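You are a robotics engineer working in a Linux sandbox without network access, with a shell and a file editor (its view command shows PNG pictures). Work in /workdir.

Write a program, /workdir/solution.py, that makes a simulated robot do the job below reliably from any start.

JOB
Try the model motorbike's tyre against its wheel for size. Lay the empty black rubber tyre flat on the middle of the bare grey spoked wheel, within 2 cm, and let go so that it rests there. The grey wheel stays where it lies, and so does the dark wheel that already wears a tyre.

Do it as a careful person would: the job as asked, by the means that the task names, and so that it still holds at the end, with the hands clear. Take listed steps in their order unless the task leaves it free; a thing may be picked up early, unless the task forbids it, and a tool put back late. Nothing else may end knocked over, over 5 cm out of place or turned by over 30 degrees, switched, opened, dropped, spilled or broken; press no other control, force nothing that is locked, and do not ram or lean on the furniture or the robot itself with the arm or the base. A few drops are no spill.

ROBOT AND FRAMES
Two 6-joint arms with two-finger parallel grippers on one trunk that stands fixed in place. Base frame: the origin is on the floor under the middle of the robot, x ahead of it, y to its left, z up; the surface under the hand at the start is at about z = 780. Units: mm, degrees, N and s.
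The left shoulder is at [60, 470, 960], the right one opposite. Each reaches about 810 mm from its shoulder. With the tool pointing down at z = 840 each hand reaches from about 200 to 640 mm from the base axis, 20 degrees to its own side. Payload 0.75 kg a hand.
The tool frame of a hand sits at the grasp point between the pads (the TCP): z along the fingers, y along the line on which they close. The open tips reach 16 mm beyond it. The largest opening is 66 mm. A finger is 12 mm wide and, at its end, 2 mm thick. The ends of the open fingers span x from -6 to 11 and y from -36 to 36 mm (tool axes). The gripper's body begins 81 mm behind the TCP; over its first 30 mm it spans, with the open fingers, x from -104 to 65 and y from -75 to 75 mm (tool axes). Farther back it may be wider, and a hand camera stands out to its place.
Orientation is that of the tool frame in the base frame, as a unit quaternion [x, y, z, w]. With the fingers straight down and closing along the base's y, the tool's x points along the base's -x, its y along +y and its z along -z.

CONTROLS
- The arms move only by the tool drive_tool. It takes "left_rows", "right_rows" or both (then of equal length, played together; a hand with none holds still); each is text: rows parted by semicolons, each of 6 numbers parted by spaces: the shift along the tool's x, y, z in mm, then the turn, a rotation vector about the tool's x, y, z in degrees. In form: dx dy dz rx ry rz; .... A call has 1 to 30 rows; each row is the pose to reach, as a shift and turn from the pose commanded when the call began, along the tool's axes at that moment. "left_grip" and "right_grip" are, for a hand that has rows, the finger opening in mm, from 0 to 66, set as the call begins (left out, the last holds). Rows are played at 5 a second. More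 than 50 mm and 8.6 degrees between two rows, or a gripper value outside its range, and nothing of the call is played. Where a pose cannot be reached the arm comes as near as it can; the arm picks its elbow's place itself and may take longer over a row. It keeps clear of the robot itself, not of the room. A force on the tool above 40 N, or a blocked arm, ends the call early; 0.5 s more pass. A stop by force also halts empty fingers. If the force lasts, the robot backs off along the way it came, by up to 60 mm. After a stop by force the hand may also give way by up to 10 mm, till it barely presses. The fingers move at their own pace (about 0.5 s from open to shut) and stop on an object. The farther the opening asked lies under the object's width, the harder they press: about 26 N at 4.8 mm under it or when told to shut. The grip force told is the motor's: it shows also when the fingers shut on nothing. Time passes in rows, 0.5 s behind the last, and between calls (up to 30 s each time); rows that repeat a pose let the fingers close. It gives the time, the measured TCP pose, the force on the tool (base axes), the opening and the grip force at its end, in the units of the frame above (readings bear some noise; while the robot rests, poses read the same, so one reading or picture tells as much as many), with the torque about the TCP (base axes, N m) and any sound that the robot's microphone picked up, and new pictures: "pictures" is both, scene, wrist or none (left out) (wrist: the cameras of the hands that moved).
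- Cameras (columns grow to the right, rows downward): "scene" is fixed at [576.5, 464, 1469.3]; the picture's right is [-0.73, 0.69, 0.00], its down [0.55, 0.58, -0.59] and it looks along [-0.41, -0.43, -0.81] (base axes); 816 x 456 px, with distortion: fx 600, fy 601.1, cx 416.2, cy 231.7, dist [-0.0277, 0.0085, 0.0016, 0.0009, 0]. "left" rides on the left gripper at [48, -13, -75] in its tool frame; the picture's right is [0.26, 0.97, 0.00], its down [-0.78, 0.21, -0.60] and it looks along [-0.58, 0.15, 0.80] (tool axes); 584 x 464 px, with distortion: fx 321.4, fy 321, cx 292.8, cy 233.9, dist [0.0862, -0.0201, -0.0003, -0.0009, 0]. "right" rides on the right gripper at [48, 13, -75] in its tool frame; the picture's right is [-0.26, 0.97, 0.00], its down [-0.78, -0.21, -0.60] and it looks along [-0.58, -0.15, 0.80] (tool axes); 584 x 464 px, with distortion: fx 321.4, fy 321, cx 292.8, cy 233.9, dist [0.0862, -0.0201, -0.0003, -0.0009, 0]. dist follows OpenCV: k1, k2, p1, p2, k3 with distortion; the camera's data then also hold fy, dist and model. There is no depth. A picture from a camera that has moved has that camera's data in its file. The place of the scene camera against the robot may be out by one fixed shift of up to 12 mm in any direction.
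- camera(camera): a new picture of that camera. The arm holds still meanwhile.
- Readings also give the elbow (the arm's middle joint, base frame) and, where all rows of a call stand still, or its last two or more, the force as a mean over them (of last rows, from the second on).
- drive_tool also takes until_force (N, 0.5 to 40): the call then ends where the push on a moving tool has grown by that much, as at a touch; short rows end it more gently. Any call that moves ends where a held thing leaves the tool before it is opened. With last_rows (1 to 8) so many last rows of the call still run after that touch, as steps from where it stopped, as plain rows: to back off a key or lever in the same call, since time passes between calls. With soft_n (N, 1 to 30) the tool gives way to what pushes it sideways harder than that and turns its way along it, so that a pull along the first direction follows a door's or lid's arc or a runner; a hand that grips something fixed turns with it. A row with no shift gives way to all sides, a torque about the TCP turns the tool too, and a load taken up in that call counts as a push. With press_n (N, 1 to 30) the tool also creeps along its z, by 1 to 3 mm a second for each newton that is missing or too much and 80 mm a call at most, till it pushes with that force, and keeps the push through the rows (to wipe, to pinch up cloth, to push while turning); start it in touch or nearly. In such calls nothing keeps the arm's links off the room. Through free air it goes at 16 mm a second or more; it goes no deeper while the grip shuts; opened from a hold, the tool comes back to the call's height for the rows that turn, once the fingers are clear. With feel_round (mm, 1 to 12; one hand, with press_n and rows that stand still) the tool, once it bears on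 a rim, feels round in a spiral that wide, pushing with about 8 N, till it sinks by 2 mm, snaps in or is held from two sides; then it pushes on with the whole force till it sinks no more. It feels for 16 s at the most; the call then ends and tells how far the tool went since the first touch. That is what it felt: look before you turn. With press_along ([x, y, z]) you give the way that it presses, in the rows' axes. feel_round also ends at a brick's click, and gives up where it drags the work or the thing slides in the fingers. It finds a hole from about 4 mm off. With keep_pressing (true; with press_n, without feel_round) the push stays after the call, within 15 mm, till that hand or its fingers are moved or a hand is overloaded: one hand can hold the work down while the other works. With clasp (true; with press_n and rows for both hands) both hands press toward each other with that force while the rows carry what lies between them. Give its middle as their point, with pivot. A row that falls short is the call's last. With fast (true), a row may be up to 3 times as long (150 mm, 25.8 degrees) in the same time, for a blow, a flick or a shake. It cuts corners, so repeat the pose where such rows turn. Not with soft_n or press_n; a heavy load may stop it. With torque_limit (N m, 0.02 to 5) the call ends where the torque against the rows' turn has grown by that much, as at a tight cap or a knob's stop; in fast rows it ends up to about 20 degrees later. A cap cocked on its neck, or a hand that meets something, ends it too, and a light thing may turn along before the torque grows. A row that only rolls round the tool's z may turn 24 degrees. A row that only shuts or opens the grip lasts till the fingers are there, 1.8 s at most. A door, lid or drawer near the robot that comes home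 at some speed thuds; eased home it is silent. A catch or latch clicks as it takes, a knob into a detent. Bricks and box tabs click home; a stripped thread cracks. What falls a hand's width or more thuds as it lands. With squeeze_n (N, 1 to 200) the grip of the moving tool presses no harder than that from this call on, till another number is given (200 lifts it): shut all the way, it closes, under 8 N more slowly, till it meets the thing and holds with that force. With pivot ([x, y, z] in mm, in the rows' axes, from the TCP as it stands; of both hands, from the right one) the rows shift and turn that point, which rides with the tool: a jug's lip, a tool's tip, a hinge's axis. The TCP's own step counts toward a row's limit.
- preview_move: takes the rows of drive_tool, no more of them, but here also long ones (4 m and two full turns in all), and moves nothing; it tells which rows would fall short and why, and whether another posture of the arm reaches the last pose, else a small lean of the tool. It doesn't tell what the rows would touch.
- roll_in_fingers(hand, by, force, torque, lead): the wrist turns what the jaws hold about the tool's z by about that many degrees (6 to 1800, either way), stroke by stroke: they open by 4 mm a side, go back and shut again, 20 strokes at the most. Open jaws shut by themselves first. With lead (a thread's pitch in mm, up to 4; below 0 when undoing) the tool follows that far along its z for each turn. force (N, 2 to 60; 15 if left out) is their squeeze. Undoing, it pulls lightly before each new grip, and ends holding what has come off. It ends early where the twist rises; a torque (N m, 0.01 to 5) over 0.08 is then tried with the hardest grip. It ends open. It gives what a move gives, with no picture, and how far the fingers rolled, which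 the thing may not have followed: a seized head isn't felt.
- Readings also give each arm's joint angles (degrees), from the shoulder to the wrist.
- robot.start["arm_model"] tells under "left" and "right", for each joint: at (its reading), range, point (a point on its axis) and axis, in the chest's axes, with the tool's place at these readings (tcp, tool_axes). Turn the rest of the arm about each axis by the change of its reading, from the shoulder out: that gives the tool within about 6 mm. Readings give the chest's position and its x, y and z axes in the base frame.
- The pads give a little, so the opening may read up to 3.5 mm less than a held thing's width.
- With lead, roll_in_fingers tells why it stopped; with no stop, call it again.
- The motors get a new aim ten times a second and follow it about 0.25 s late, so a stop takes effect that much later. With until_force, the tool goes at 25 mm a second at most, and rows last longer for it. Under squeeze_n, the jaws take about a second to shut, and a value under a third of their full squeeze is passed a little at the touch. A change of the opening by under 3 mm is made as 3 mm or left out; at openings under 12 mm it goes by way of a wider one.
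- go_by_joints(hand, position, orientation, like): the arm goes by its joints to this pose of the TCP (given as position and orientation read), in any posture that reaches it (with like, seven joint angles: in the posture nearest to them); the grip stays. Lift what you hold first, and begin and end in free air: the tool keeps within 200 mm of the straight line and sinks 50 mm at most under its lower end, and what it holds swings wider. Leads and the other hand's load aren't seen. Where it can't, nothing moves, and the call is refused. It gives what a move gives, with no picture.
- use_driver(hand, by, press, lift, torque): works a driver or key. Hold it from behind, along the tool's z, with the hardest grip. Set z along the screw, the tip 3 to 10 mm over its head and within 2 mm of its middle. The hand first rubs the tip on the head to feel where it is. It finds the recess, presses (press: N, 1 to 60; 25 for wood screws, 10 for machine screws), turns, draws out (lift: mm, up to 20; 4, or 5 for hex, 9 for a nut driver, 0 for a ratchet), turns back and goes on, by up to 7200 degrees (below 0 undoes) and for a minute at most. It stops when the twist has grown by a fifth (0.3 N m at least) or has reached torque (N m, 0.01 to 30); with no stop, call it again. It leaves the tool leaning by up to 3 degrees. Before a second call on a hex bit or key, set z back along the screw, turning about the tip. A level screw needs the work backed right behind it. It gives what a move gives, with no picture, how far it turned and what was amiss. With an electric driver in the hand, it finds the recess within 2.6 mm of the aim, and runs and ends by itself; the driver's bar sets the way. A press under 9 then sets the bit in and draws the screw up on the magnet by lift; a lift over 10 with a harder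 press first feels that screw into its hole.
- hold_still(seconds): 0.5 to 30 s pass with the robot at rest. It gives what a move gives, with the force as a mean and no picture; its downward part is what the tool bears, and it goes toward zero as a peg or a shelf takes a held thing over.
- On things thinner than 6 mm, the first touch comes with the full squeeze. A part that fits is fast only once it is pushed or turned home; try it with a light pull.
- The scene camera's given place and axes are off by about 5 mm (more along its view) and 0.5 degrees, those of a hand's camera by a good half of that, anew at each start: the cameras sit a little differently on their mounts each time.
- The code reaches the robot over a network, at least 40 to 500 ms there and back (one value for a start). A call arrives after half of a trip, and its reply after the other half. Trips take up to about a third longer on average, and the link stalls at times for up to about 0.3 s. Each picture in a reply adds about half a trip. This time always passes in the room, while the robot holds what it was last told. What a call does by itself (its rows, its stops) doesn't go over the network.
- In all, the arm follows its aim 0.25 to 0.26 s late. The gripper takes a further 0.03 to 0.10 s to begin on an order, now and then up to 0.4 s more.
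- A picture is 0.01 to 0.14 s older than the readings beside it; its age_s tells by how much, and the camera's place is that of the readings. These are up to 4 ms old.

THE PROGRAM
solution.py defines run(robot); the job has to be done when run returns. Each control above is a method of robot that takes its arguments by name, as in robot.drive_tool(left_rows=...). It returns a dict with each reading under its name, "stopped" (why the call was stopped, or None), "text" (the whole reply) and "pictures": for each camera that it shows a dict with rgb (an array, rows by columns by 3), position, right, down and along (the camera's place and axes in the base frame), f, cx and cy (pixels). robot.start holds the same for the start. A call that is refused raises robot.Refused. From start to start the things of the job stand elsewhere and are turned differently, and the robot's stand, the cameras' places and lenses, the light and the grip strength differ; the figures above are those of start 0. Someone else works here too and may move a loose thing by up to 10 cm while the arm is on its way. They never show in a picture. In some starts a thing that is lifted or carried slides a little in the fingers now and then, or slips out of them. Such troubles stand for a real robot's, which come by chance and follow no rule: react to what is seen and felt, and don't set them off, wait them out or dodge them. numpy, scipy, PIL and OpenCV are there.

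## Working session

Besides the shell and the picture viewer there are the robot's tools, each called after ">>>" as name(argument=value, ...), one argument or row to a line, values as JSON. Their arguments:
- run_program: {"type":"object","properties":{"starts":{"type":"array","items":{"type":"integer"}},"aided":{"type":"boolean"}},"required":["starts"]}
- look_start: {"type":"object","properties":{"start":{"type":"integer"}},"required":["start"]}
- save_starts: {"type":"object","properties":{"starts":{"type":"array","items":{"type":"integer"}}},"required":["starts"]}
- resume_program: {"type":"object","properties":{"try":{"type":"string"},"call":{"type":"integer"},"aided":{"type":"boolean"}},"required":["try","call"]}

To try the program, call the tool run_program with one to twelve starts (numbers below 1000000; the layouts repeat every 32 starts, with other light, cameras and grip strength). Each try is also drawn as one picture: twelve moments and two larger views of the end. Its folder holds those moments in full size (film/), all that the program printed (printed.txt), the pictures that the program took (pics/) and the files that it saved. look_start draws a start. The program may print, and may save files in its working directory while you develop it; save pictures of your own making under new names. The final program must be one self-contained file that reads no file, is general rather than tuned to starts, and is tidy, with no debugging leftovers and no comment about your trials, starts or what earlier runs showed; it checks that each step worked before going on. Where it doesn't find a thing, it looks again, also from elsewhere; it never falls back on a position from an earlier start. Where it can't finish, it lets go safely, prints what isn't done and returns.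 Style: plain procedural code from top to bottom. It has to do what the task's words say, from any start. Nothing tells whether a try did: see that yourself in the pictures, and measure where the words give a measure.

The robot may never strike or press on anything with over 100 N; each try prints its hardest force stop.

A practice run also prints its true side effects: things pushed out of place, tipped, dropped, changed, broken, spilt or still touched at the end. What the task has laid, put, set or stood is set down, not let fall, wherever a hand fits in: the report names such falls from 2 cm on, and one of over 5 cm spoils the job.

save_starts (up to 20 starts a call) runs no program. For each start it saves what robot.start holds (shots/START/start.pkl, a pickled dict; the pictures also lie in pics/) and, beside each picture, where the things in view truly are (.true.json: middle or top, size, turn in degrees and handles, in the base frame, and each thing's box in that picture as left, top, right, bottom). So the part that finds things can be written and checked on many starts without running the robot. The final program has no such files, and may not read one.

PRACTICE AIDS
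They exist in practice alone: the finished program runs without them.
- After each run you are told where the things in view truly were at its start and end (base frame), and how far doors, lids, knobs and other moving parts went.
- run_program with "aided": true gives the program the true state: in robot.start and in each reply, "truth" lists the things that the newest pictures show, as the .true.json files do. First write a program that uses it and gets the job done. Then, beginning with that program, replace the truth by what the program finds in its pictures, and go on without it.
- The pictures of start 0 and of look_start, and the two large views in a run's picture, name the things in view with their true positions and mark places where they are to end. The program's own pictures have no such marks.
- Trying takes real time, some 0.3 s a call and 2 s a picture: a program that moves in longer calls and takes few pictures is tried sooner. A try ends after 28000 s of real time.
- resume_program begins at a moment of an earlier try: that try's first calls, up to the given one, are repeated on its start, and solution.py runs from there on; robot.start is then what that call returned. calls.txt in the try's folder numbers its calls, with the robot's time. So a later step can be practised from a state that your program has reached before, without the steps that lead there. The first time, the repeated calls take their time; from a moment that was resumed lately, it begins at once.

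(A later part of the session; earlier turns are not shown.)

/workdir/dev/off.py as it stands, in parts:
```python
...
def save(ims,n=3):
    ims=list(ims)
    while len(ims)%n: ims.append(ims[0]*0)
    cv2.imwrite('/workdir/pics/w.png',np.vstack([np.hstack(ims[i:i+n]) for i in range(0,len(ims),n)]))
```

>>> run_program(
  starts=[20,21,22,23,24,25,26,27,28,29,30,31],
)

```text
start 20: the program ran to its end; ended at 42 s after 25 calls; force stops 0; side effects: none; picture: runs/021_start20/film.png
truly, at the start (base frame, mm): black rubber tyre middle [440.0, 300.0, 787.0]; grey spoked wheel middle [376.0, 112.0, 787.0], turned 100.0 degrees; grey model engine middle [438.0, -72.0, 793.0], turned -90.0 degrees; timer dial middle [575.0, -135.0, 828.0], turned to 0.0 degrees (shut 0.0, open 355.0); kitchen timer middle [575.0, -135.0, 797.0], turned -90.0 degrees; black computer mouse middle [630.0, -19.0, 801.0], turned -87.0 degrees; left mouse button middle [653.0, 0.0, 810.0], turned to -0.0 degrees (shut 0.0, open 2.0); right mouse button middle [656.0, -35.0, 810.0], turned to -0.0 degrees (shut 0.0, open 2.0); scroll wheel middle [662.0, -18.0, 802.0], turned to 0.0 degrees (shut 0.0, open 360.0); wooden display base middle [610.0, 640.0, 789.0], turned -90.0 degrees; narrow sprue middle [698.0, 457.0, 787.0], turned -90.0 degrees; steel tweezers middle [654.0, 162.0, 788.0], turned 43.0 degrees; tweezer leg middle [652.0, 152.0, 788.0], turned to -0.0 degrees (shut 0.0, open 6.0); tiny black bracket middle [642.0, 218.0, 785.0], turned -85.0 degrees; steel parts dish middle [595.0, -255.0, 801.0], turned -90.0 degrees; instruction sheet middle [657.0, 225.0, 783.0], its own corners [[502.0, 318.0, 780.0], [517.0, 111.0, 780.0], [811.0, 132.0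, 783.0], [797.0, 339.0, 784.0]], 100% lying open
truly, at the end (base frame, mm): black rubber tyre middle [375.0, 113.0, 799.0]; grey spoked wheel middle [375.0, 111.0, 787.0], turned 101.0 degrees; pencil middle [600.0, -375.0, 784.0], turned -2.0 degrees; wooden display base middle [610.0, 640.0, 789.0], turned -90.0 degrees; steel parts dish middle [595.0, -255.0, 801.0], turned -90.0 degrees; magnifying glass middle [650.0, -500.0, 789.0], turned -20.0 degrees
truly, parts that move: timer dial turns from 0 (shut) to 355 (open) degrees: 0 at the start, 0 to 0 on the way, 0 at the end; left mouse button turns from 0 (shut) to 2 (open) degrees: -0 at the start, -0 to -0 on the way, -0 at the end; right mouse button turns from 0 (shut) to 2 (open) degrees: -0 at the start, -0 to -0 on the way, -0 at the end; scroll wheel turns from 0 (shut) to 360 (open) degrees: 0 at the start, 0 to 0 on the way, 0 at the end; tweezer leg turns from 0 (shut) to 6 (open) degrees: -0 at the start, -0 to -0 on the way, -0 at the end
Done: the tyre rests on the wheel, 2 mm from its middle.

start 21: the program ran to its end; ended at 45 s after 27 calls; force stops 0; side effects: none; picture: runs/021_start21/film.png
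truly, at the start (base frame, mm): black rubber tyre middle [440.0, 200.0, 787.0]; grey spoked wheel middle [366.0, 0.0, 787.0], turned 37.0 degrees; grey model engine middle [438.0, -224.0, 793.0], turned -90.0 degrees; timer dial middle [575.0, -235.0, 828.0], turned to 0.0 degrees (shut 0.0, open 355.0); black computer mouse middle [630.0, -119.0, 801.0], turned -87.0 degrees; kitchen timer middle [575.0, -235.0, 797.0], turned -90.0 degrees; left mouse button middle [653.0, -100.0, 810.0], turned to -0.0 degrees (shut 0.0, open 2.0); right mouse button middle [656.0, -135.0, 810.0], turned to -0.0 degrees (shut 0.0, open 2.0); scroll wheel middle [662.0, -117.0, 802.0], turned to 0.0 degrees (shut 0.0, open 360.0); steel tweezers middle [654.0, 62.0, 788.0], turned 43.0 degrees; tweezer leg middle [652.0, 52.0, 788.0], turned to -0.0 degrees (shut 0.0, open 6.0); wooden display base middle [610.0, 540.0, 789.0], turned -90.0 degrees; lamp head middle [740.0, 568.0, 1173.0], turned to 0.0 degrees (shut -25.0, open 45.0); instruction sheet middle [657.0, 125.0, 783.0], its own corners [[502.0, 218.0, 780.0], [517.0, 11.0, 780.0], [811.0, 32.0, 783.0], [796.0, 239.0, 784.0]], 100% lying open; narrow sprue middle [698.0, 357.0, 787.0], turned -90.0 degrees; steel parts dish middle [595.0, -355.0, 801.0], turned -90.0 degrees
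truly, at the end (base frame, mm): black rubber tyre middle [364.0, 3.0, 799.0]; grey spoked wheel middle [367.0, -1.0, 787.0], turned 37.0 degrees; grey model engine middle [438.0, -224.0, 793.0], turned -90.0 degrees; pencil middle [600.0, -475.0, 784.0], turned -2.0 degrees; wooden display base middle [610.0, 540.0, 789.0], turned -90.0 degrees; steel parts dish middle [595.0, -355.0, 801.0], turned -90.0 degrees; timer dial middle [575.0, -235.0, 828.0], turned to 0.0 degrees (shut 0.0, open 355.0); wooden stirrer middle [557.0, 705.0, 781.0], turned -88.0 degrees; kitchen timer middle [575.0, -235.0, 797.0], turned -90.0 degrees; yellow paint brush middle [592.0, 691.0, 782.0], turned -96.0 degrees; magnifying glass middle [650.0, -600.0, 789.0], turned -20.0 degrees; lamp head middle [740.0, 568.0, 1173.0], turned to 0.0 degrees (shut -25.0, open 45.0)
truly, parts that move: timer dial turns from 0 (shut) to 355 (open) degrees: 0 at the start, 0 to 0 on the way, 0 at the end; left mouse button turns from 0 (shut) to 2 (open) degrees: -0 at the start, -0 to -0 on the way, -0 at the end; right mouse button turns from 0 (shut) to 2 (open) degrees: -0 at the start, -0 to -0 on the way, -0 at the end; scroll wheel turns from 0 (shut) to 360 (open) degrees: 0 at the start, 0 to 0 on the way, 0 at the end; tweezer leg turns from 0 (shut) to 6 (open) degrees: -0 at the start, -0 to -0 on the way, -0 at the end; lamp head turns from -25 (shut) to 45 (open) degrees: 0 at the start, 0 to 0 on the way, 0 at the end
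Done: the tyre rests on the wheel, 3 mm from its middle.

start 22: the program ran to its end; ended at 49 s after 28 calls; force stops 0; side effects: none; picture: runs/021_start22/film.png
truly, at the start (base frame, mm): black rubber tyre middle [440.0, 200.0, 787.0]; grey spoked wheel middle [461.0, 83.0, 787.0], turned 129.0 degrees; grey model engine middle [438.0, -27.0, 793.0], turned -90.0 degrees; timer dial middle [575.0, -235.0, 828.0], turned to 0.0 degrees (shut 0.0, open 355.0); kitchen timer middle [575.0, -235.0, 797.0], turned -90.0 degrees; black computer mouse middle [630.0, -119.0, 801.0], turned -87.0 degrees; instruction sheet middle [657.0, 125.0, 783.0], its own corners [[502.0, 218.0, 780.0], [517.0, 11.0, 780.0], [811.0, 32.0, 783.0], [796.0, 239.0, 784.0]], 100% lying open; left mouse button middle [653.0, -100.0, 810.0], turned to -0.0 degrees (shut 0.0, open 2.0)
truly, at the end (base frame, mm): black rubber tyre middle [463.0, 81.0, 799.0]; grey spoked wheel middle [461.0, 83.0, 787.0], turned 129.0 degrees; pencil middle [600.0, -475.0, 784.0], turned -2.0 degrees; steel parts dish middle [595.0, -355.0, 801.0], turned -90.0 degrees; wooden display base middle [610.0, 540.0, 789.0], turned -90.0 degrees; timer dial middle [575.0, -235.0, 828.0], turned to 0.0 degrees (shut 0.0, open 355.0); kitchen timer middle [575.0, -235.0, 797.0], turned -90.0 degrees; magnifying glass middle [650.0, -600.0, 789.0], turned -20.0 degrees
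truly, parts that move: timer dial turns from 0 (shut) to 355 (open) degrees: 0 at the start, 0 to 0 on the way, 0 at the end; left mouse button turns from 0 (shut) to 2 (open) degrees: -0 at the start, -0 to -0 on the way, -0 at the end; tweezer leg turns from 0 (shut) to 6 (open) degrees: -0 at the start, -0 to -0 on the way, -0 at the end; scroll wheel turns from 0 (shut) to 360 (open) degrees: 0 at the start, 0 to 0 on the way, 0 at the end; right mouse button turns from 0 (shut) to 2 (open) degrees: -0 at the start, -0 to -0 on the way, -0 at the end; nipper handle turns from 0 (shut) to 18 (open) degrees: -0 at the start, -0 to -0 on the way, -0 at the end
Done: the tyre rests on the wheel, 3 mm from its middle.

start 23: the program ran to its end; ended at 48 s after 25 calls; force stops 0; side effects: none; picture: runs/021_start23/film.png
truly, at the start (base frame, mm): black rubber tyre middle [440.0, 200.0, 787.0]; grey spoked wheel middle [402.0, 121.0, 787.0], turned 129.0 degrees; grey model engine middle [438.0, -40.0, 793.0], turned -90.0 degrees; timer dial middle [575.0, -235.0, 828.0], turned to 0.0 degrees (shut 0.0, open 355.0); black computer mouse middle [630.0, -119.0, 801.0], turned -87.0 degrees; kitchen timer middle [575.0, -235.0, 797.0], turned -90.0 degrees; left mouse button middle [653.0, -100.0, 810.0], turned to -0.0 degrees (shut 0.0, open 2.0); wooden display base middle [610.0, 540.0, 789.0], turned -90.0 degrees; right mouse button middle [656.0, -135.0, 810.0], turned to -0.0 degrees (shut 0.0, open 2.0); scroll wheel middle [662.0, -118.0, 802.0], turned to 0.0 degrees (shut 0.0, open 360.0); steel tweezers middle [654.0, 62.0, 788.0], turned 43.0 degrees; tweezer leg middle [652.0, 52.0, 788.0], turned to -0.0 degrees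 (shut 0.0, open 6.0); tiny black bracket middle [642.0, 118.0, 785.0], turned -85.0 degrees; instruction sheet middle [657.0, 125.0, 783.0], its own corners [[502.0, 218.0, 780.0], [517.0, 11.0, 780.0], [811.0, 32.0, 783.0], [797.0, 239.0, 784.0]], 100% lying open; wooden stirrer middle [557.0, 705.0, 781.0], turned -88.0 degrees; yellow paint brush middle [592.0, 690.0, 782.0], turned -96.0 degrees
truly, at the end (base frame, mm): black rubber tyre middle [404.0, 120.0, 799.0]; grey spoked wheel middle [403.0, 120.0, 787.0], turned 129.0 degrees; pencil middle [600.0, -475.0, 784.0], turned -2.0 degrees; steel parts dish middle [595.0, -355.0, 801.0], turned -90.0 degrees; timer dial middle [575.0, -235.0, 828.0], turned to 0.0 degrees (shut 0.0, open 355.0); kitchen timer middle [575.0, -235.0, 797.0], turned -90.0 degrees; magnifying glass middle [650.0, -600.0, 789.0], turned -20.0 degrees
truly, parts that move: timer dial turns from 0 (shut) to 355 (open) degrees: 0 at the start, 0 to 0 on the way, 0 at the end; left mouse button turns from 0 (shut) to 2 (open) degrees: -0 at the start, -0 to -0 on the way, -0 at the end; right mouse button turns from 0 (shut) to 2 (open) degrees: -0 at the start, -0 to -0 on the way, -0 at the end; scroll wheel turns from 0 (shut) to 360 (open) degrees: 0 at the start, 0 to 0 on the way, 0 at the end; tweezer leg turns from 0 (shut) to 6 (open) degrees: -0 at the start, -0 to -0 on the way, -0 at the end
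Done: the tyre rests on the wheel, 1 mm from its middle.

start 24: the program ran to its end; ended at 59 s after 29 calls; force stops 0; side effects: none; picture: runs/021_start24/film.png
truly, at the start (base frame, mm): black rubber tyre middle [440.0, 250.0, 787.0]; grey spoked wheel middle [415.0, 42.0, 787.0], turned 47.0 degrees; grey model engine middle [438.0, -183.0, 793.0], turned -90.0 degrees; timer dial middle [575.0, -185.0, 828.0], turned to 0.0 degrees (shut 0.0, open 355.0); black computer mouse middle [630.0, -69.0, 801.0], turned -87.0 degrees; kitchen timer middle [575.0, -185.0, 797.0], turned -90.0 degrees; left mouse button middle [653.0, -50.0, 810.0], turned to -0.0 degrees (shut 0.0, open 2.0); right mouse button middle [656.0, -85.0, 810.0], turned to -0.0 degrees (shut 0.0, open 2.0); scroll wheel middle [662.0, -68.0, 802.0], turned to 0.0 degrees (shut 0.0, open 360.0); steel tweezers middle [654.0, 112.0, 788.0], turned 43.0 degrees; tweezer leg middle [652.0, 102.0, 788.0], turned to -0.0 degrees (shut 0.0, open 6.0); instruction sheet middle [657.0, 175.0, 783.0], its own corners [[502.0, 268.0, 780.0], [517.0, 61.0, 780.0], [811.0, 82.0, 783.0], [797.0, 289.0, 784.0]], 100% lying open; wooden display base middle [610.0, 590.0, 789.0], turned -90.0 degrees; narrow sprue middle [698.0, 407.0, 787.0], turned -90.0 degrees; steel parts dish middle [595.0, -305.0, 801.0], turned -90.0 degrees; blue sprue nippers middle [759.0, -31.0, 787.0], turned -90.0 degrees
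truly, at the end (base frame, mm): black rubber tyre middle [412.0, 40.0, 799.0]; grey spoked wheel middle [418.0, 40.0, 787.0], turned 46.0 degrees; pencil middle [600.0, -425.0, 784.0], turned -2.0 degrees; grey model engine middle [438.0, -183.0, 793.0], turned -90.0 degrees; steel parts dish middle [595.0, -305.0, 801.0], turned -90.0 degrees; timer dial middle [575.0, -185.0, 828.0], turned to 0.0 degrees (shut 0.0, open 355.0); magnifying glass middle [650.0, -550.0, 789.0], turned -20.0 degrees; kitchen timer middle [575.0, -185.0, 797.0], turned -90.0 degrees
truly, parts that move: timer dial turns from 0 (shut) to 355 (open) degrees: 0 at the start, 0 to 0 on the way, 0 at the end; left mouse button turns from 0 (shut) to 2 (open) degrees: -0 at the start, -0 to -0 on the way, -0 at the end; right mouse button turns from 0 (shut) to 2 (open) degrees: -0 at the start, -0 to -0 on the way, -0 at the end; scroll wheel turns from 0 (shut) to 360 (open) degrees: 0 at the start, 0 to 0 on the way, 0 at the end; tweezer leg turns from 0 (shut) to 6 (open) degrees: -0 at the start, -0 to -0 on the way, -0 at the end; nipper handle turns from 0 (shut) to 18 (open) degrees: -0 at the start, -0 to -0 on the way, -0 at the end
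Done: the tyre rests on the wheel, 2 mm from its middle.

start 25: the program ran to its end; ended at 56 s after 26 calls; force stops 0; side effects: none; picture: runs/021_start25/film.png
truly, at the start (base frame, mm): black rubber tyre middle [440.0, 200.0, 787.0]; grey spoked wheel middle [368.0, -16.0, 787.0], turned -114.0 degrees; grey model engine middle [438.0, -41.0, 793.0], turned -90.0 degrees; timer dial middle [575.0, -235.0, 828.0], turned to 0.0 degrees (shut 0.0, open 355.0); black computer mouse middle [630.0, -119.0, 801.0], turned -87.0 degrees; kitchen timer middle [575.0, -235.0, 797.0], turned -90.0 degrees; left mouse button middle [653.0, -100.0, 810.0], turned to -0.0 degrees (shut 0.0, open 2.0); right mouse button middle [656.0, -135.0, 810.0], turned to -0.0 degrees (shut 0.0, open 2.0); scroll wheel middle [662.0, -118.0, 802.0], turned to 0.0 degrees (shut 0.0, open 360.0); steel tweezers middle [654.0, 62.0, 788.0], turned 43.0 degrees; tweezer leg middle [652.0, 52.0, 788.0], turned to -0.0 degrees (shut 0.0, open 6.0); instruction sheet middle [657.0, 125.0, 783.0], its own corners [[502.0, 218.0, 780.0], [517.0, 11.0, 780.0], [811.0, 32.0, 783.0], [797.0, 239.0, 784.0]], 100% lying open; narrow sprue middle [698.0, 357.0, 787.0], turned -90.0 degrees; wooden display base middle [610.0, 540.0, 789.0], turned -90.0 degrees
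truly, at the end (base frame, mm): black rubber tyre middle [368.0, -14.0, 799.0]; grey spoked wheel middle [368.0, -16.0, 787.0], turned -114.0 degrees; pencil middle [600.0, -475.0, 784.0], turned -2.0 degrees; steel parts dish middle [595.0, -355.0, 801.0], turned -90.0 degrees; timer dial middle [575.0, -235.0, 828.0], turned to 0.0 degrees (shut 0.0, open 355.0); kitchen timer middle [575.0, -235.0, 797.0], turned -90.0 degrees; magnifying glass middle [650.0, -600.0, 789.0], turned -20.0 degrees
truly, parts that move: timer dial turns from 0 (shut) to 355 (open) degrees: 0 at the start, 0 to 0 on the way, 0 at the end; left mouse button turns from 0 (shut) to 2 (open) degrees: -0 at the start, -0 to -0 on the way, -0 at the end; right mouse button turns from 0 (shut) to 2 (open) degrees: -0 at the start, -0 to -0 on the way, -0 at the end; scroll wheel turns from 0 (shut) to 360 (open) degrees: 0 at the start, 0 to 0 on the way, 0 at the end; tweezer leg turns from 0 (shut) to 6 (open) degrees: -0 at the start, -0 to -0 on the way, -0 at the end; nipper handle turns from 0 (shut) to 18 (open) degrees: -0 at the start, -0 to -0 on the way, -0 at the end
Done: the tyre rests on the wheel, 2 mm from its middle.

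start 26: the program ran to its end; ended at 44 s after 29 calls; force stops 0; side effects: none; picture: runs/021_start26/film.png
truly, at the start (base frame, mm): black rubber tyre middle [440.0, 200.0, 787.0]; grey spoked wheel middle [426.0, 81.0, 787.0], turned -90.0 degrees; grey model engine middle [438.0, -140.0, 793.0], turned -90.0 degrees; timer dial middle [575.0, -235.0, 828.0], turned to 0.0 degrees (shut 0.0, open 355.0); kitchen timer middle [575.0, -235.0, 797.0], turned -90.0 degrees; black computer mouse middle [630.0, -119.0, 801.0], turned -87.0 degrees; left mouse button middle [653.0, -100.0, 810.0], turned to -0.0 degrees (shut 0.0, open 2.0); right mouse button middle [656.0, -135.0, 810.0], turned to -0.0 degrees (shut 0.0, open 2.0); scroll wheel middle [662.0, -117.0, 802.0], turned to 0.0 degrees (shut 0.0, open 360.0); steel tweezers middle [654.0, 62.0, 788.0], turned 43.0 degrees; tweezer leg middle [652.0, 52.0, 788.0], turned to -0.0 degrees (shut 0.0, open 6.0); instruction sheet middle [657.0, 125.0, 783.0], its own corners [[502.0, 218.0, 780.0], [517.0, 11.0, 780.0], [811.0, 32.0, 783.0], [796.0, 239.0, 784.0]], 100% lying open; steel parts dish middle [595.0, -355.0, 801.0], turned -90.0 degrees; wooden display base middle [610.0, 540.0, 789.0], turned -90.0 degrees; blue sprue nippers middle [759.0, -81.0, 787.0], turned -90.0 degrees; narrow sprue middle [698.0, 357.0, 787.0], turned -90.0 degrees
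truly, at the end (base frame, mm): black rubber tyre middle [424.0, 79.0, 799.0]; grey spoked wheel middle [427.0, 81.0, 787.0], turned -90.0 degrees; pencil middle [600.0, -475.0, 784.0], turned -2.0 degrees; steel parts dish middle [595.0, -355.0, 801.0], turned -90.0 degrees; wooden display base middle [610.0, 540.0, 789.0], turned -90.0 degrees; timer dial middle [575.0, -235.0, 828.0], turned to 0.0 degrees (shut 0.0, open 355.0); kitchen timer middle [575.0, -235.0, 797.0], turned -90.0 degrees; grey model engine middle [438.0, -140.0, 793.0], turned -90.0 degrees; magnifying glass middle [650.0, -600.0, 789.0], turned -20.0 degrees
truly, parts that move: timer dial turns from 0 (shut) to 355 (open) degrees: 0 at the start, 0 to 0 on the way, 0 at the end; left mouse button turns from 0 (shut) to 2 (open) degrees: -0 at the start, -0 to -0 on the way, -0 at the end; right mouse button turns from 0 (shut) to 2 (open) degrees: -0 at the start, -0 to -0 on the way, -0 at the end; scroll wheel turns from 0 (shut) to 360 (open) degrees: 0 at the start, 0 to 0 on the way, 0 at the end; tweezer leg turns from 0 (shut) to 6 (open) degrees: -0 at the start, -0 to -0 on the way, -0 at the end
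Done: the tyre rests on the wheel, 2 mm from its middle.

start 27: the program ran to its end; ended at 50 s after 25 calls; force stops 0; side effects: none; picture: runs/021_start27/film.png
truly, at the start (base frame, mm): black rubber tyre middle [440.0, 200.0, 787.0]; grey spoked wheel middle [376.0, 67.0, 787.0], turned -22.0 degrees; grey model engine middle [438.0, -16.0, 793.0], turned -90.0 degrees; wooden display base middle [610.0, 540.0, 789.0], turned -90.0 degrees; narrow sprue middle [698.0, 357.0, 787.0], turned -90.0 degrees; wooden stirrer middle [557.0, 705.0, 781.0], turned -88.0 degrees; timer dial middle [575.0, -235.0, 828.0], turned to 0.0 degrees (shut 0.0, open 355.0); instruction sheet middle [657.0, 125.0, 783.0], its own corners [[502.0, 218.0, 780.0], [517.0, 11.0, 780.0], [811.0, 32.0, 783.0], [797.0, 239.0, 784.0]], 100% lying open; kitchen timer middle [575.0, -235.0, 797.0], turned -90.0 degrees; black computer mouse middle [630.0, -119.0, 801.0], turned -87.0 degrees
truly, at the end (base frame, mm): black rubber tyre middle [375.0, 66.0, 799.0]; grey spoked wheel middle [376.0, 67.0, 787.0], turned -22.0 degrees; pencil middle [600.0, -475.0, 784.0], turned -2.0 degrees; steel parts dish middle [595.0, -355.0, 801.0], turned -90.0 degrees; timer dial middle [575.0, -235.0, 828.0], turned to 0.0 degrees (shut 0.0, open 355.0); kitchen timer middle [575.0, -235.0, 797.0], turned -90.0 degrees; magnifying glass middle [650.0, -600.0, 789.0], turned -20.0 degrees
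truly, parts that move: timer dial turns from 0 (shut) to 355 (open) degrees: 0 at the start, 0 to 0 on the way, 0 at the end; tweezer leg turns from 0 (shut) to 6 (open) degrees: -0 at the start, -0 to -0 on the way, -0 at the end; left mouse button turns from 0 (shut) to 2 (open) degrees: -0 at the start, -0 to -0 on the way, -0 at the end; scroll wheel turns from 0 (shut) to 360 (open) degrees: 0 at the start, 0 to 0 on the way, 0 at the end; right mouse button turns from 0 (shut) to 2 (open) degrees: -0 at the start, -0 to -0 on the way, -0 at the end
Done: the tyre rests on the wheel, 1 mm from its middle.

start 28: the program ran to its end; ended at 55 s after 29 calls; force stops 0; side effects: none; picture: runs/021_start28/film.png
truly, at the start (base frame, mm): black rubber tyre middle [440.0, 200.0, 787.0]; grey spoked wheel middle [443.0, 57.0, 787.0], turned 110.0 degrees; grey model engine middle [358.0, -92.0, 793.0], turned -90.0 degrees; timer dial middle [575.0, -235.0, 828.0], turned to 0.0 degrees (shut 0.0, open 355.0); black computer mouse middle [630.0, -119.0, 801.0], turned -87.0 degrees; left mouse button middle [653.0, -100.0, 810.0], turned to -0.0 degrees (shut 0.0, open 2.0); kitchen timer middle [575.0, -235.0, 797.0], turned -90.0 degrees; steel tweezers middle [654.0, 62.0, 788.0], turned 43.0 degrees; right mouse button middle [656.0, -135.0, 810.0], turned to -0.0 degrees (shut 0.0, open 2.0); tweezer leg middle [652.0, 52.0, 788.0], turned to -0.0 degrees (shut 0.0, open 6.0); scroll wheel middle [662.0, -118.0, 802.0], turned to 0.0 degrees (shut 0.0, open 360.0); tiny black bracket middle [642.0, 118.0, 785.0], turned -85.0 degrees; wooden display base middle [610.0, 540.0, 789.0], turned -90.0 degrees; instruction sheet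 middle [657.0, 125.0, 783.0], its own corners [[502.0, 218.0, 780.0], [517.0, 11.0, 780.0], [811.0, 32.0, 783.0], [797.0, 239.0, 784.0]], 100% lying open; narrow sprue middle [698.0, 357.0, 787.0], turned -90.0 degrees
truly, at the end (base frame, mm): black rubber tyre middle [446.0, 50.0, 799.0]; grey spoked wheel middle [443.0, 57.0, 787.0], turned 111.0 degrees; pencil middle [600.0, -475.0, 784.0], turned -2.0 degrees; steel parts dish middle [595.0, -355.0, 801.0], turned -90.0 degrees; timer dial middle [575.0, -235.0, 828.0], turned to 0.0 degrees (shut 0.0, open 355.0); kitchen timer middle [575.0, -235.0, 797.0], turned -90.0 degrees; grey model engine middle [358.0, -92.0, 793.0], turned -90.0 degrees; magnifying glass middle [650.0, -600.0, 789.0], turned -20.0 degrees
truly, parts that move: timer dial turns from 0 (shut) to 355 (open) degrees: 0 at the start, 0 to 0 on the way, 0 at the end; left mouse button turns from 0 (shut) to 2 (open) degrees: -0 at the start, -0 to -0 on the way, -0 at the end; right mouse button turns from 0 (shut) to 2 (open) degrees: -0 at the start, -0 to -0 on the way, -0 at the end; tweezer leg turns from 0 (shut) to 6 (open) degrees: -0 at the start, -0 to -0 on the way, -0 at the end; scroll wheel turns from 0 (shut) to 360 (open) degrees: 0 at the start, 0 to 0 on the way, 0 at the end; nipper handle turns from 0 (shut) to 18 (open) degrees: -0 at the start, -0 to -0 on the way, -0 at the end
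Done: the tyre rests on the wheel, 7 mm from its middle.

start 29: the program ran to its end; ended at 48 s after 25 calls; force stops 0; side effects: none; picture: runs/021_start29/film.png
truly, at the start (base frame, mm): black rubber tyre middle [440.0, 200.0, 787.0]; grey spoked wheel middle [427.0, 87.0, 787.0], turned 21.0 degrees; grey model engine middle [438.0, -128.0, 793.0], turned -90.0 degrees; timer dial middle [575.0, -235.0, 828.0], turned to 0.0 degrees (shut 0.0, open 355.0); wooden display base middle [610.0, 540.0, 789.0], turned -90.0 degrees; kitchen timer middle [575.0, -235.0, 797.0], turned -90.0 degrees; black computer mouse middle [630.0, -119.0, 801.0], turned -87.0 degrees; left mouse button middle [653.0, -100.0, 810.0], turned to -0.0 degrees (shut 0.0, open 2.0); narrow sprue middle [698.0, 357.0, 787.0], turned -90.0 degrees; right mouse button middle [656.0, -135.0, 810.0], turned to -0.0 degrees (shut 0.0, open 2.0)
truly, at the end (base frame, mm): black rubber tyre middle [430.0, 84.0, 799.0]; grey spoked wheel middle [427.0, 87.0, 787.0], turned 21.0 degrees; pencil middle [600.0, -475.0, 784.0], turned -2.0 degrees; steel parts dish middle [595.0, -355.0, 801.0], turned -90.0 degrees; timer dial middle [575.0, -235.0, 828.0], turned to 0.0 degrees (shut 0.0, open 355.0); kitchen timer middle [575.0, -235.0, 797.0], turned -90.0 degrees; grey model engine middle [438.0, -128.0, 793.0], turned -90.0 degrees; magnifying glass middle [650.0, -600.0, 789.0], turned -20.0 degrees
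truly, parts that move: timer dial turns from 0 (shut) to 355 (open) degrees: 0 at the start, 0 to 0 on the way, 0 at the end; left mouse button turns from 0 (shut) to 2 (open) degrees: -0 at the start, -0 to -0 on the way, -0 at the end; right mouse button turns from 0 (shut) to 2 (open) degrees: -0 at the start, -0 to -0 on the way, -0 at the end; tweezer leg turns from 0 (shut) to 6 (open) degrees: -0 at the start, -0 to -0 on the way, -0 at the end; scroll wheel turns from 0 (shut) to 360 (open) degrees: 0 at the start, 0 to 0 on the way, 0 at the end
Done: the tyre rests on the wheel, 4 mm from its middle.

start 30: the program ran to its end; ended at 51 s after 26 calls; force stops 0; side effects: none; picture: runs/021_start30/film.png
truly, at the start (base frame, mm): black rubber tyre middle [440.0, 200.0, 787.0]; grey spoked wheel middle [385.0, 55.0, 787.0], turned -66.0 degrees; grey model engine middle [369.0, -92.0, 793.0], turned -90.0 degrees; wooden display base middle [610.0, 540.0, 789.0], turned -90.0 degrees; narrow sprue middle [698.0, 357.0, 787.0], turned -90.0 degrees; timer dial middle [575.0, -235.0, 828.0], turned to 0.0 degrees (shut 0.0, open 355.0); black computer mouse middle [630.0, -119.0, 801.0], turned -87.0 degrees; kitchen timer middle [575.0, -235.0, 797.0], turned -90.0 degrees; instruction sheet middle [657.0, 125.0, 783.0], its own corners [[502.0, 218.0, 780.0], [517.0, 11.0, 780.0], [811.0, 32.0, 783.0], [797.0, 239.0, 784.0]], 100% lying open
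truly, at the end (base frame, mm): black rubber tyre middle [386.0, 53.0, 799.0]; grey spoked wheel middle [385.0, 55.0, 787.0], turned -67.0 degrees; pencil middle [600.0, -475.0, 784.0], turned -2.0 degrees; steel parts dish middle [595.0, -355.0, 801.0], turned -90.0 degrees; timer dial middle [575.0, -235.0, 828.0], turned to 0.0 degrees (shut 0.0, open 355.0); kitchen timer middle [575.0, -235.0, 797.0], turned -90.0 degrees; grey model engine middle [369.0, -92.0, 793.0], turned -90.0 degrees; magnifying glass middle [650.0, -600.0, 789.0], turned -20.0 degrees
truly, parts that move: timer dial turns from 0 (shut) to 355 (open) degrees: 0 at the start, 0 to 0 on the way, 0 at the end; tweezer leg turns from 0 (shut) to 6 (open) degrees: -0 at the start, -0 to -0 on the way, -0 at the end; left mouse button turns from 0 (shut) to 2 (open) degrees: -0 at the start, -0 to -0 on the way, -0 at the end; scroll wheel turns from 0 (shut) to 360 (open) degrees: 0 at the start, 0 to 0 on the way, 0 at the end; right mouse button turns from 0 (shut) to 2 (open) degrees: -0 at the start, -0 to -0 on the way, -0 at the end
Done: the tyre rests on the wheel, 1 mm from its middle.

start 31: the program ran to its end; ended at 43 s after 25 calls; force stops 0; side effects: none; picture: runs/021_start31/film.png
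truly, at the start (base frame, mm): black rubber tyre middle [440.0, 200.0, 787.0]; grey spoked wheel middle [421.0, 34.0, 787.0], turned -176.0 degrees; grey model engine middle [438.0, -54.0, 793.0], turned -90.0 degrees; wooden display base middle [610.0, 540.0, 789.0], turned -90.0 degrees; narrow sprue middle [698.0, 357.0, 787.0], turned -90.0 degrees; instruction sheet middle [657.0, 125.0, 783.0], its own corners [[502.0, 218.0, 780.0], [517.0, 11.0, 780.0], [811.0, 32.0, 783.0], [796.0, 239.0, 784.0]], 100% lying open; timer dial middle [575.0, -235.0, 828.0], turned to 0.0 degrees (shut 0.0, open 355.0); steel tweezers middle [654.0, 62.0, 788.0], turned 43.0 degrees; kitchen timer middle [575.0, -235.0, 797.0], turned -90.0 degrees; black computer mouse middle [630.0, -119.0, 801.0], turned -87.0 degrees; tweezer leg middle [652.0, 52.0, 788.0], turned to -0.0 degrees (shut 0.0, open 6.0); left mouse button middle [653.0, -100.0, 810.0], turned to -0.0 degrees (shut 0.0, open 2.0)
truly, at the end (base frame, mm): black rubber tyre middle [424.0, 33.0, 799.0]; grey spoked wheel middle [421.0, 34.0, 787.0], turned -177.0 degrees; pencil middle [600.0, -475.0, 784.0], turned -2.0 degrees; steel parts dish middle [595.0, -355.0, 801.0], turned -90.0 degrees; wooden display base middle [610.0, 540.0, 789.0], turned -90.0 degrees; timer dial middle [575.0, -235.0, 828.0], turned to 0.0 degrees (shut 0.0, open 355.0); kitchen timer middle [575.0, -235.0, 797.0], turned -90.0 degrees; magnifying glass middle [650.0, -600.0, 789.0], turned -20.0 degrees
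truly, parts that move: timer dial turns from 0 (shut) to 355 (open) degrees: 0 at the start, 0 to 0 on the way, 0 at the end; tweezer leg turns from 0 (shut) to 6 (open) degrees: -0 at the start, -0 to -0 on the way, -0 at the end; left mouse button turns from 0 (shut) to 2 (open) degrees: -0 at the start, -0 to -0 on the way, -0 at the end; scroll wheel turns from 0 (shut) to 360 (open) degrees: 0 at the start, 0 to 0 on the way, 0 at the end; right mouse button turns from 0 (shut) to 2 (open) degrees: -0 at the start, -0 to -0 on the way, -0 at the end; nipper handle turns from 0 (shut) to 18 (open) degrees: -0 at the start, -0 to -0 on the way, -0 at the end
Done: the tyre rests on the wheel, 3 mm from its middle.
```

View /workdir/runs/021_start28/film.png

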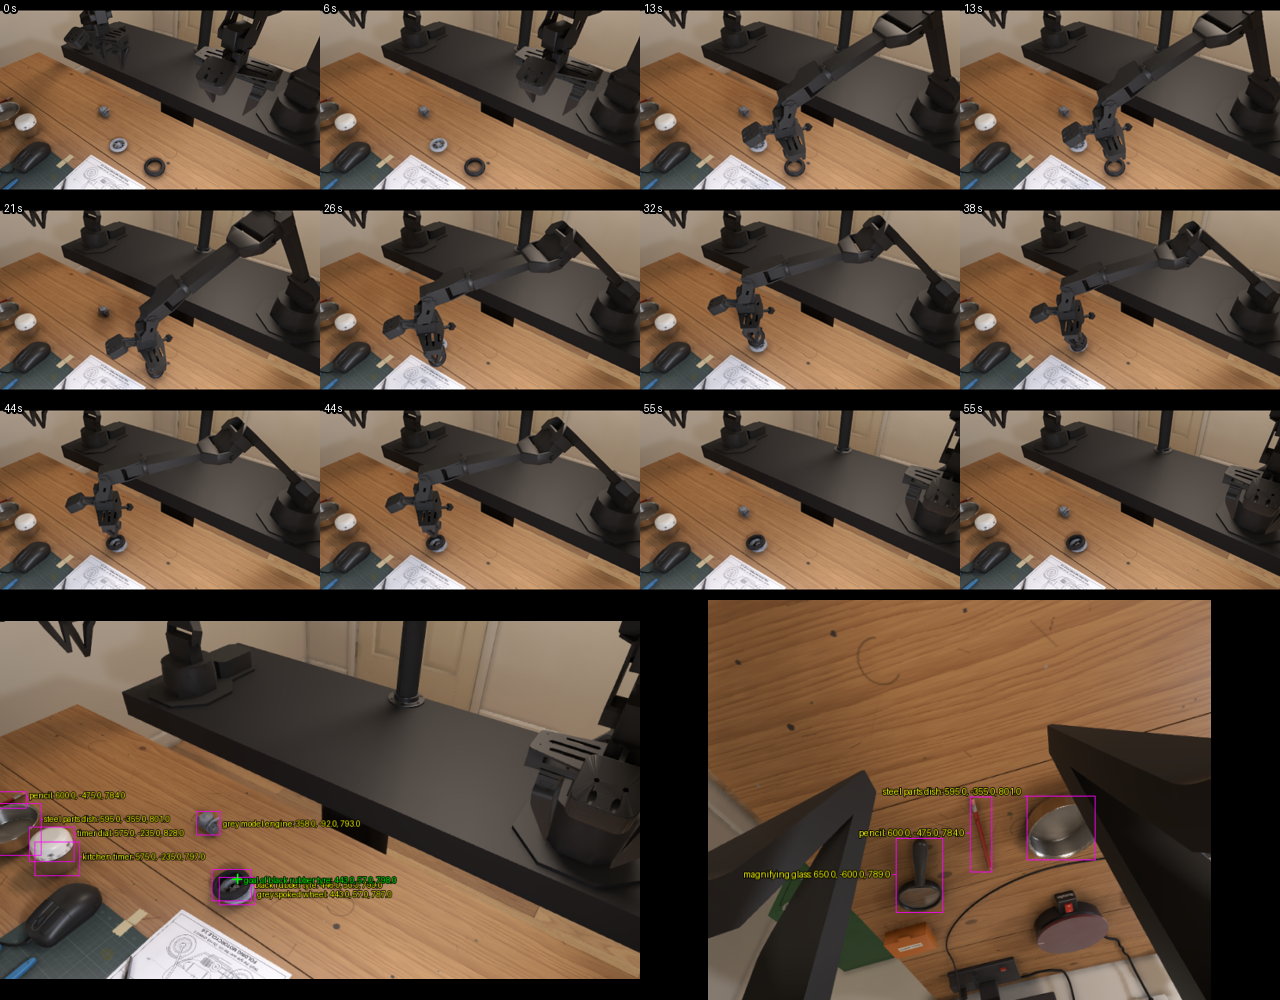

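View /workdir/runs/021_start24/film.png

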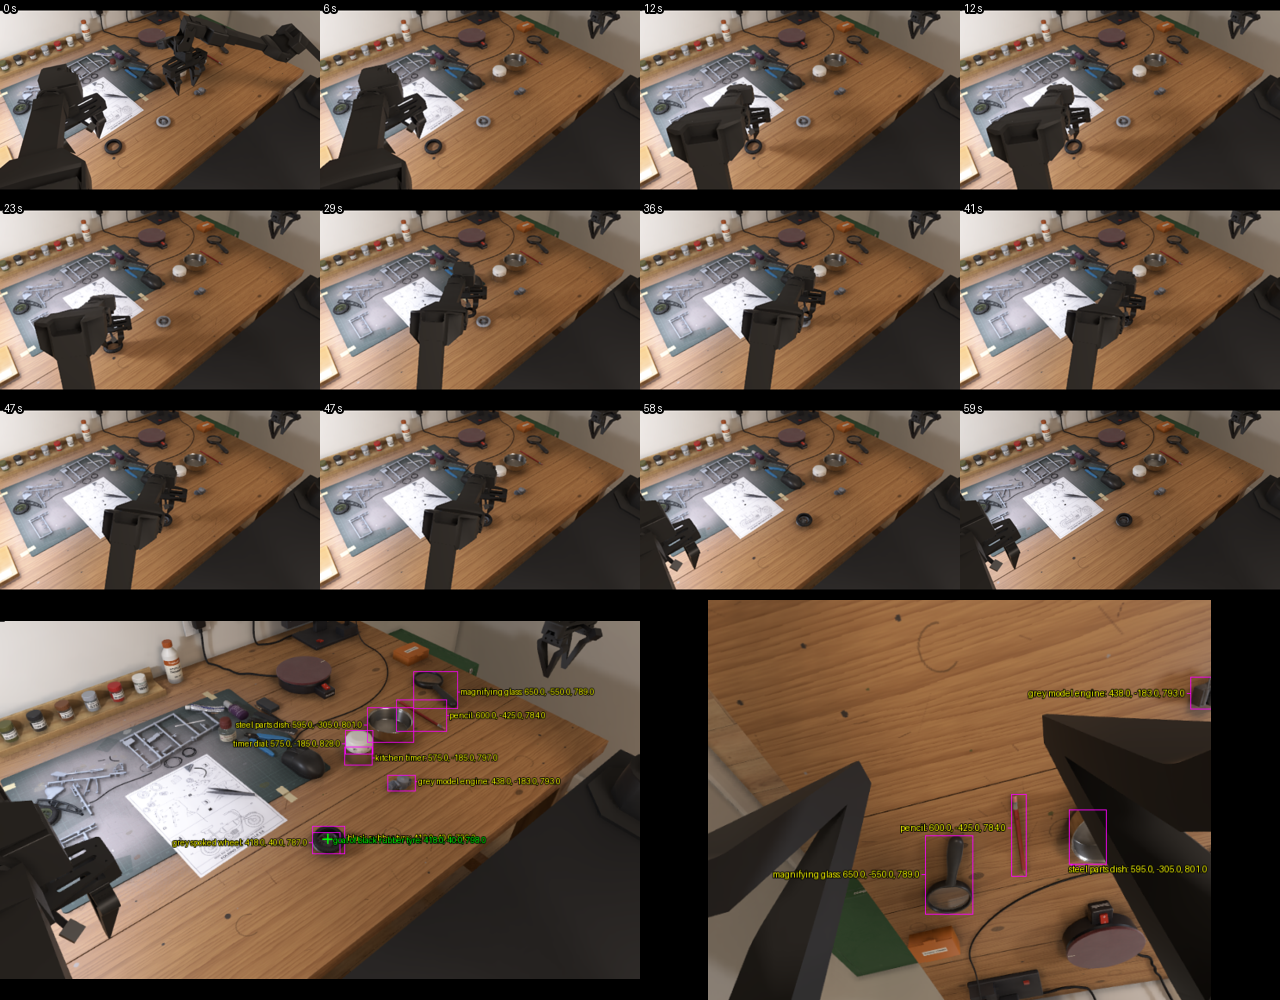

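```bash
cd /workdir/runs; for s in 24 28; do echo == $s; ls 021_start$s 021_start$s/pics | tr '\n' ' '; echo; cut -c1-150 021_start$s/calls.txt; done
```

```text
== 24
021_start24: calls.txt film film.png pics printed.txt solution.py  021_start24/pics: 000_left.json 000_left.png 000_right.json 000_right.png 000_scene.json 000_scene.png 004_left.json 004_left.png 007_left.json 007_left.png 009_left.json 009_left.png 011_left.json 011_left.png 014_left.json 014_left.png 016_left.json 016_left.png 019_left.json 019_left.png 024_left.json 024_left.png 026_left.json 026_left.png 035_left.json 035_left.png 
1 6.3 s drive_tool
2 8.9 s drive_tool
3 9.2 s camera
4 11.8 s drive_tool
5 12.1 s camera
6 14.1 s drive_tool
7 14.4 s camera
8 16.3 s drive_tool
9 16.6 s camera
10 23.3 s drive_tool
11 23.6 s camera
12 25.9 s drive_tool
13 26.2 s camera
14 29.5 s drive_tool
15 29.8 s camera
16 32.9 s drive_tool
17 34.4 s drive_tool
18 35.8 s drive_tool
19 36.1 s camera
20 38.2 s drive_tool
21 38.5 s camera
22 40.9 s drive_tool
23 42.3 s drive_tool
24 43.7 s drive_tool
25 45.5 s drive_tool
26 47.2 s drive_tool
27 49.0 s drive_tool
28 49.3 s camera
29 58.5 s drive_tool
== 28
021_start28: calls.txt film film.png pics printed.txt solution.py  021_start28/pics: 000_left.json 000_left.png 000_right.json 000_right.png 000_scene.json 000_scene.png 004_left.json 004_left.png 007_left.json 007_left.png 009_left.json 009_left.png 011_left.json 011_left.png 014_left.json 014_left.png 016_left.json 016_left.png 019_left.json 019_left.png 023_left.json 023_left.png 026_left.json 026_left.png 035_left.json 035_left.png 
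1 6.2 s drive_tool
2 9.6 s drive_tool
3 9.8 s camera
4 12.5 s drive_tool
5 12.8 s camera
6 14.9 s drive_tool
7 15.2 s camera
8 17.2 s drive_tool
9 17.5 s camera
10 20.6 s drive_tool
11 20.8 s camera
12 23.3 s drive_tool
13 23.6 s camera
14 26.3 s drive_tool
15 26.6 s camera
16 30.2 s drive_tool
17 31.6 s drive_tool
18 31.9 s camera
19 33.9 s drive_tool
20 35.3 s drive_tool
21 35.6 s camera
22 38.0 s drive_tool
23 39.4 s drive_tool
24 40.8 s drive_tool
25 42.6 s drive_tool
26 44.2 s drive_tool
27 46.0 s drive_tool
28 46.3 s camera
29 55.3 s drive_tool
```

```bash
cd /workdir/runs; python3 - <<'E'
from PIL import Image, ImageDraw
import glob
W=Image.new('RGB',(4*320,3*254))
for i,s in enumerate(range(20,32)):
    p=sorted(glob.glob(f'021_start{s}/pics/*_left.png')+glob.glob(f'021_start{s}/pics/*_right.png'),key=lambda p:p.split('/')[-1])[-1]
    im=Image.open(p).convert('RGB').resize((320,254))
    ImageDraw.Draw(im).text((4,4),f'{s} {p.split("/")[-1]}',fill=(255,255,0))
    W.paste(im,((i%4)*320,(i//4)*254))
W.save('/workdir/dev/ends_021.png')
E
```

```text
(no output)
```

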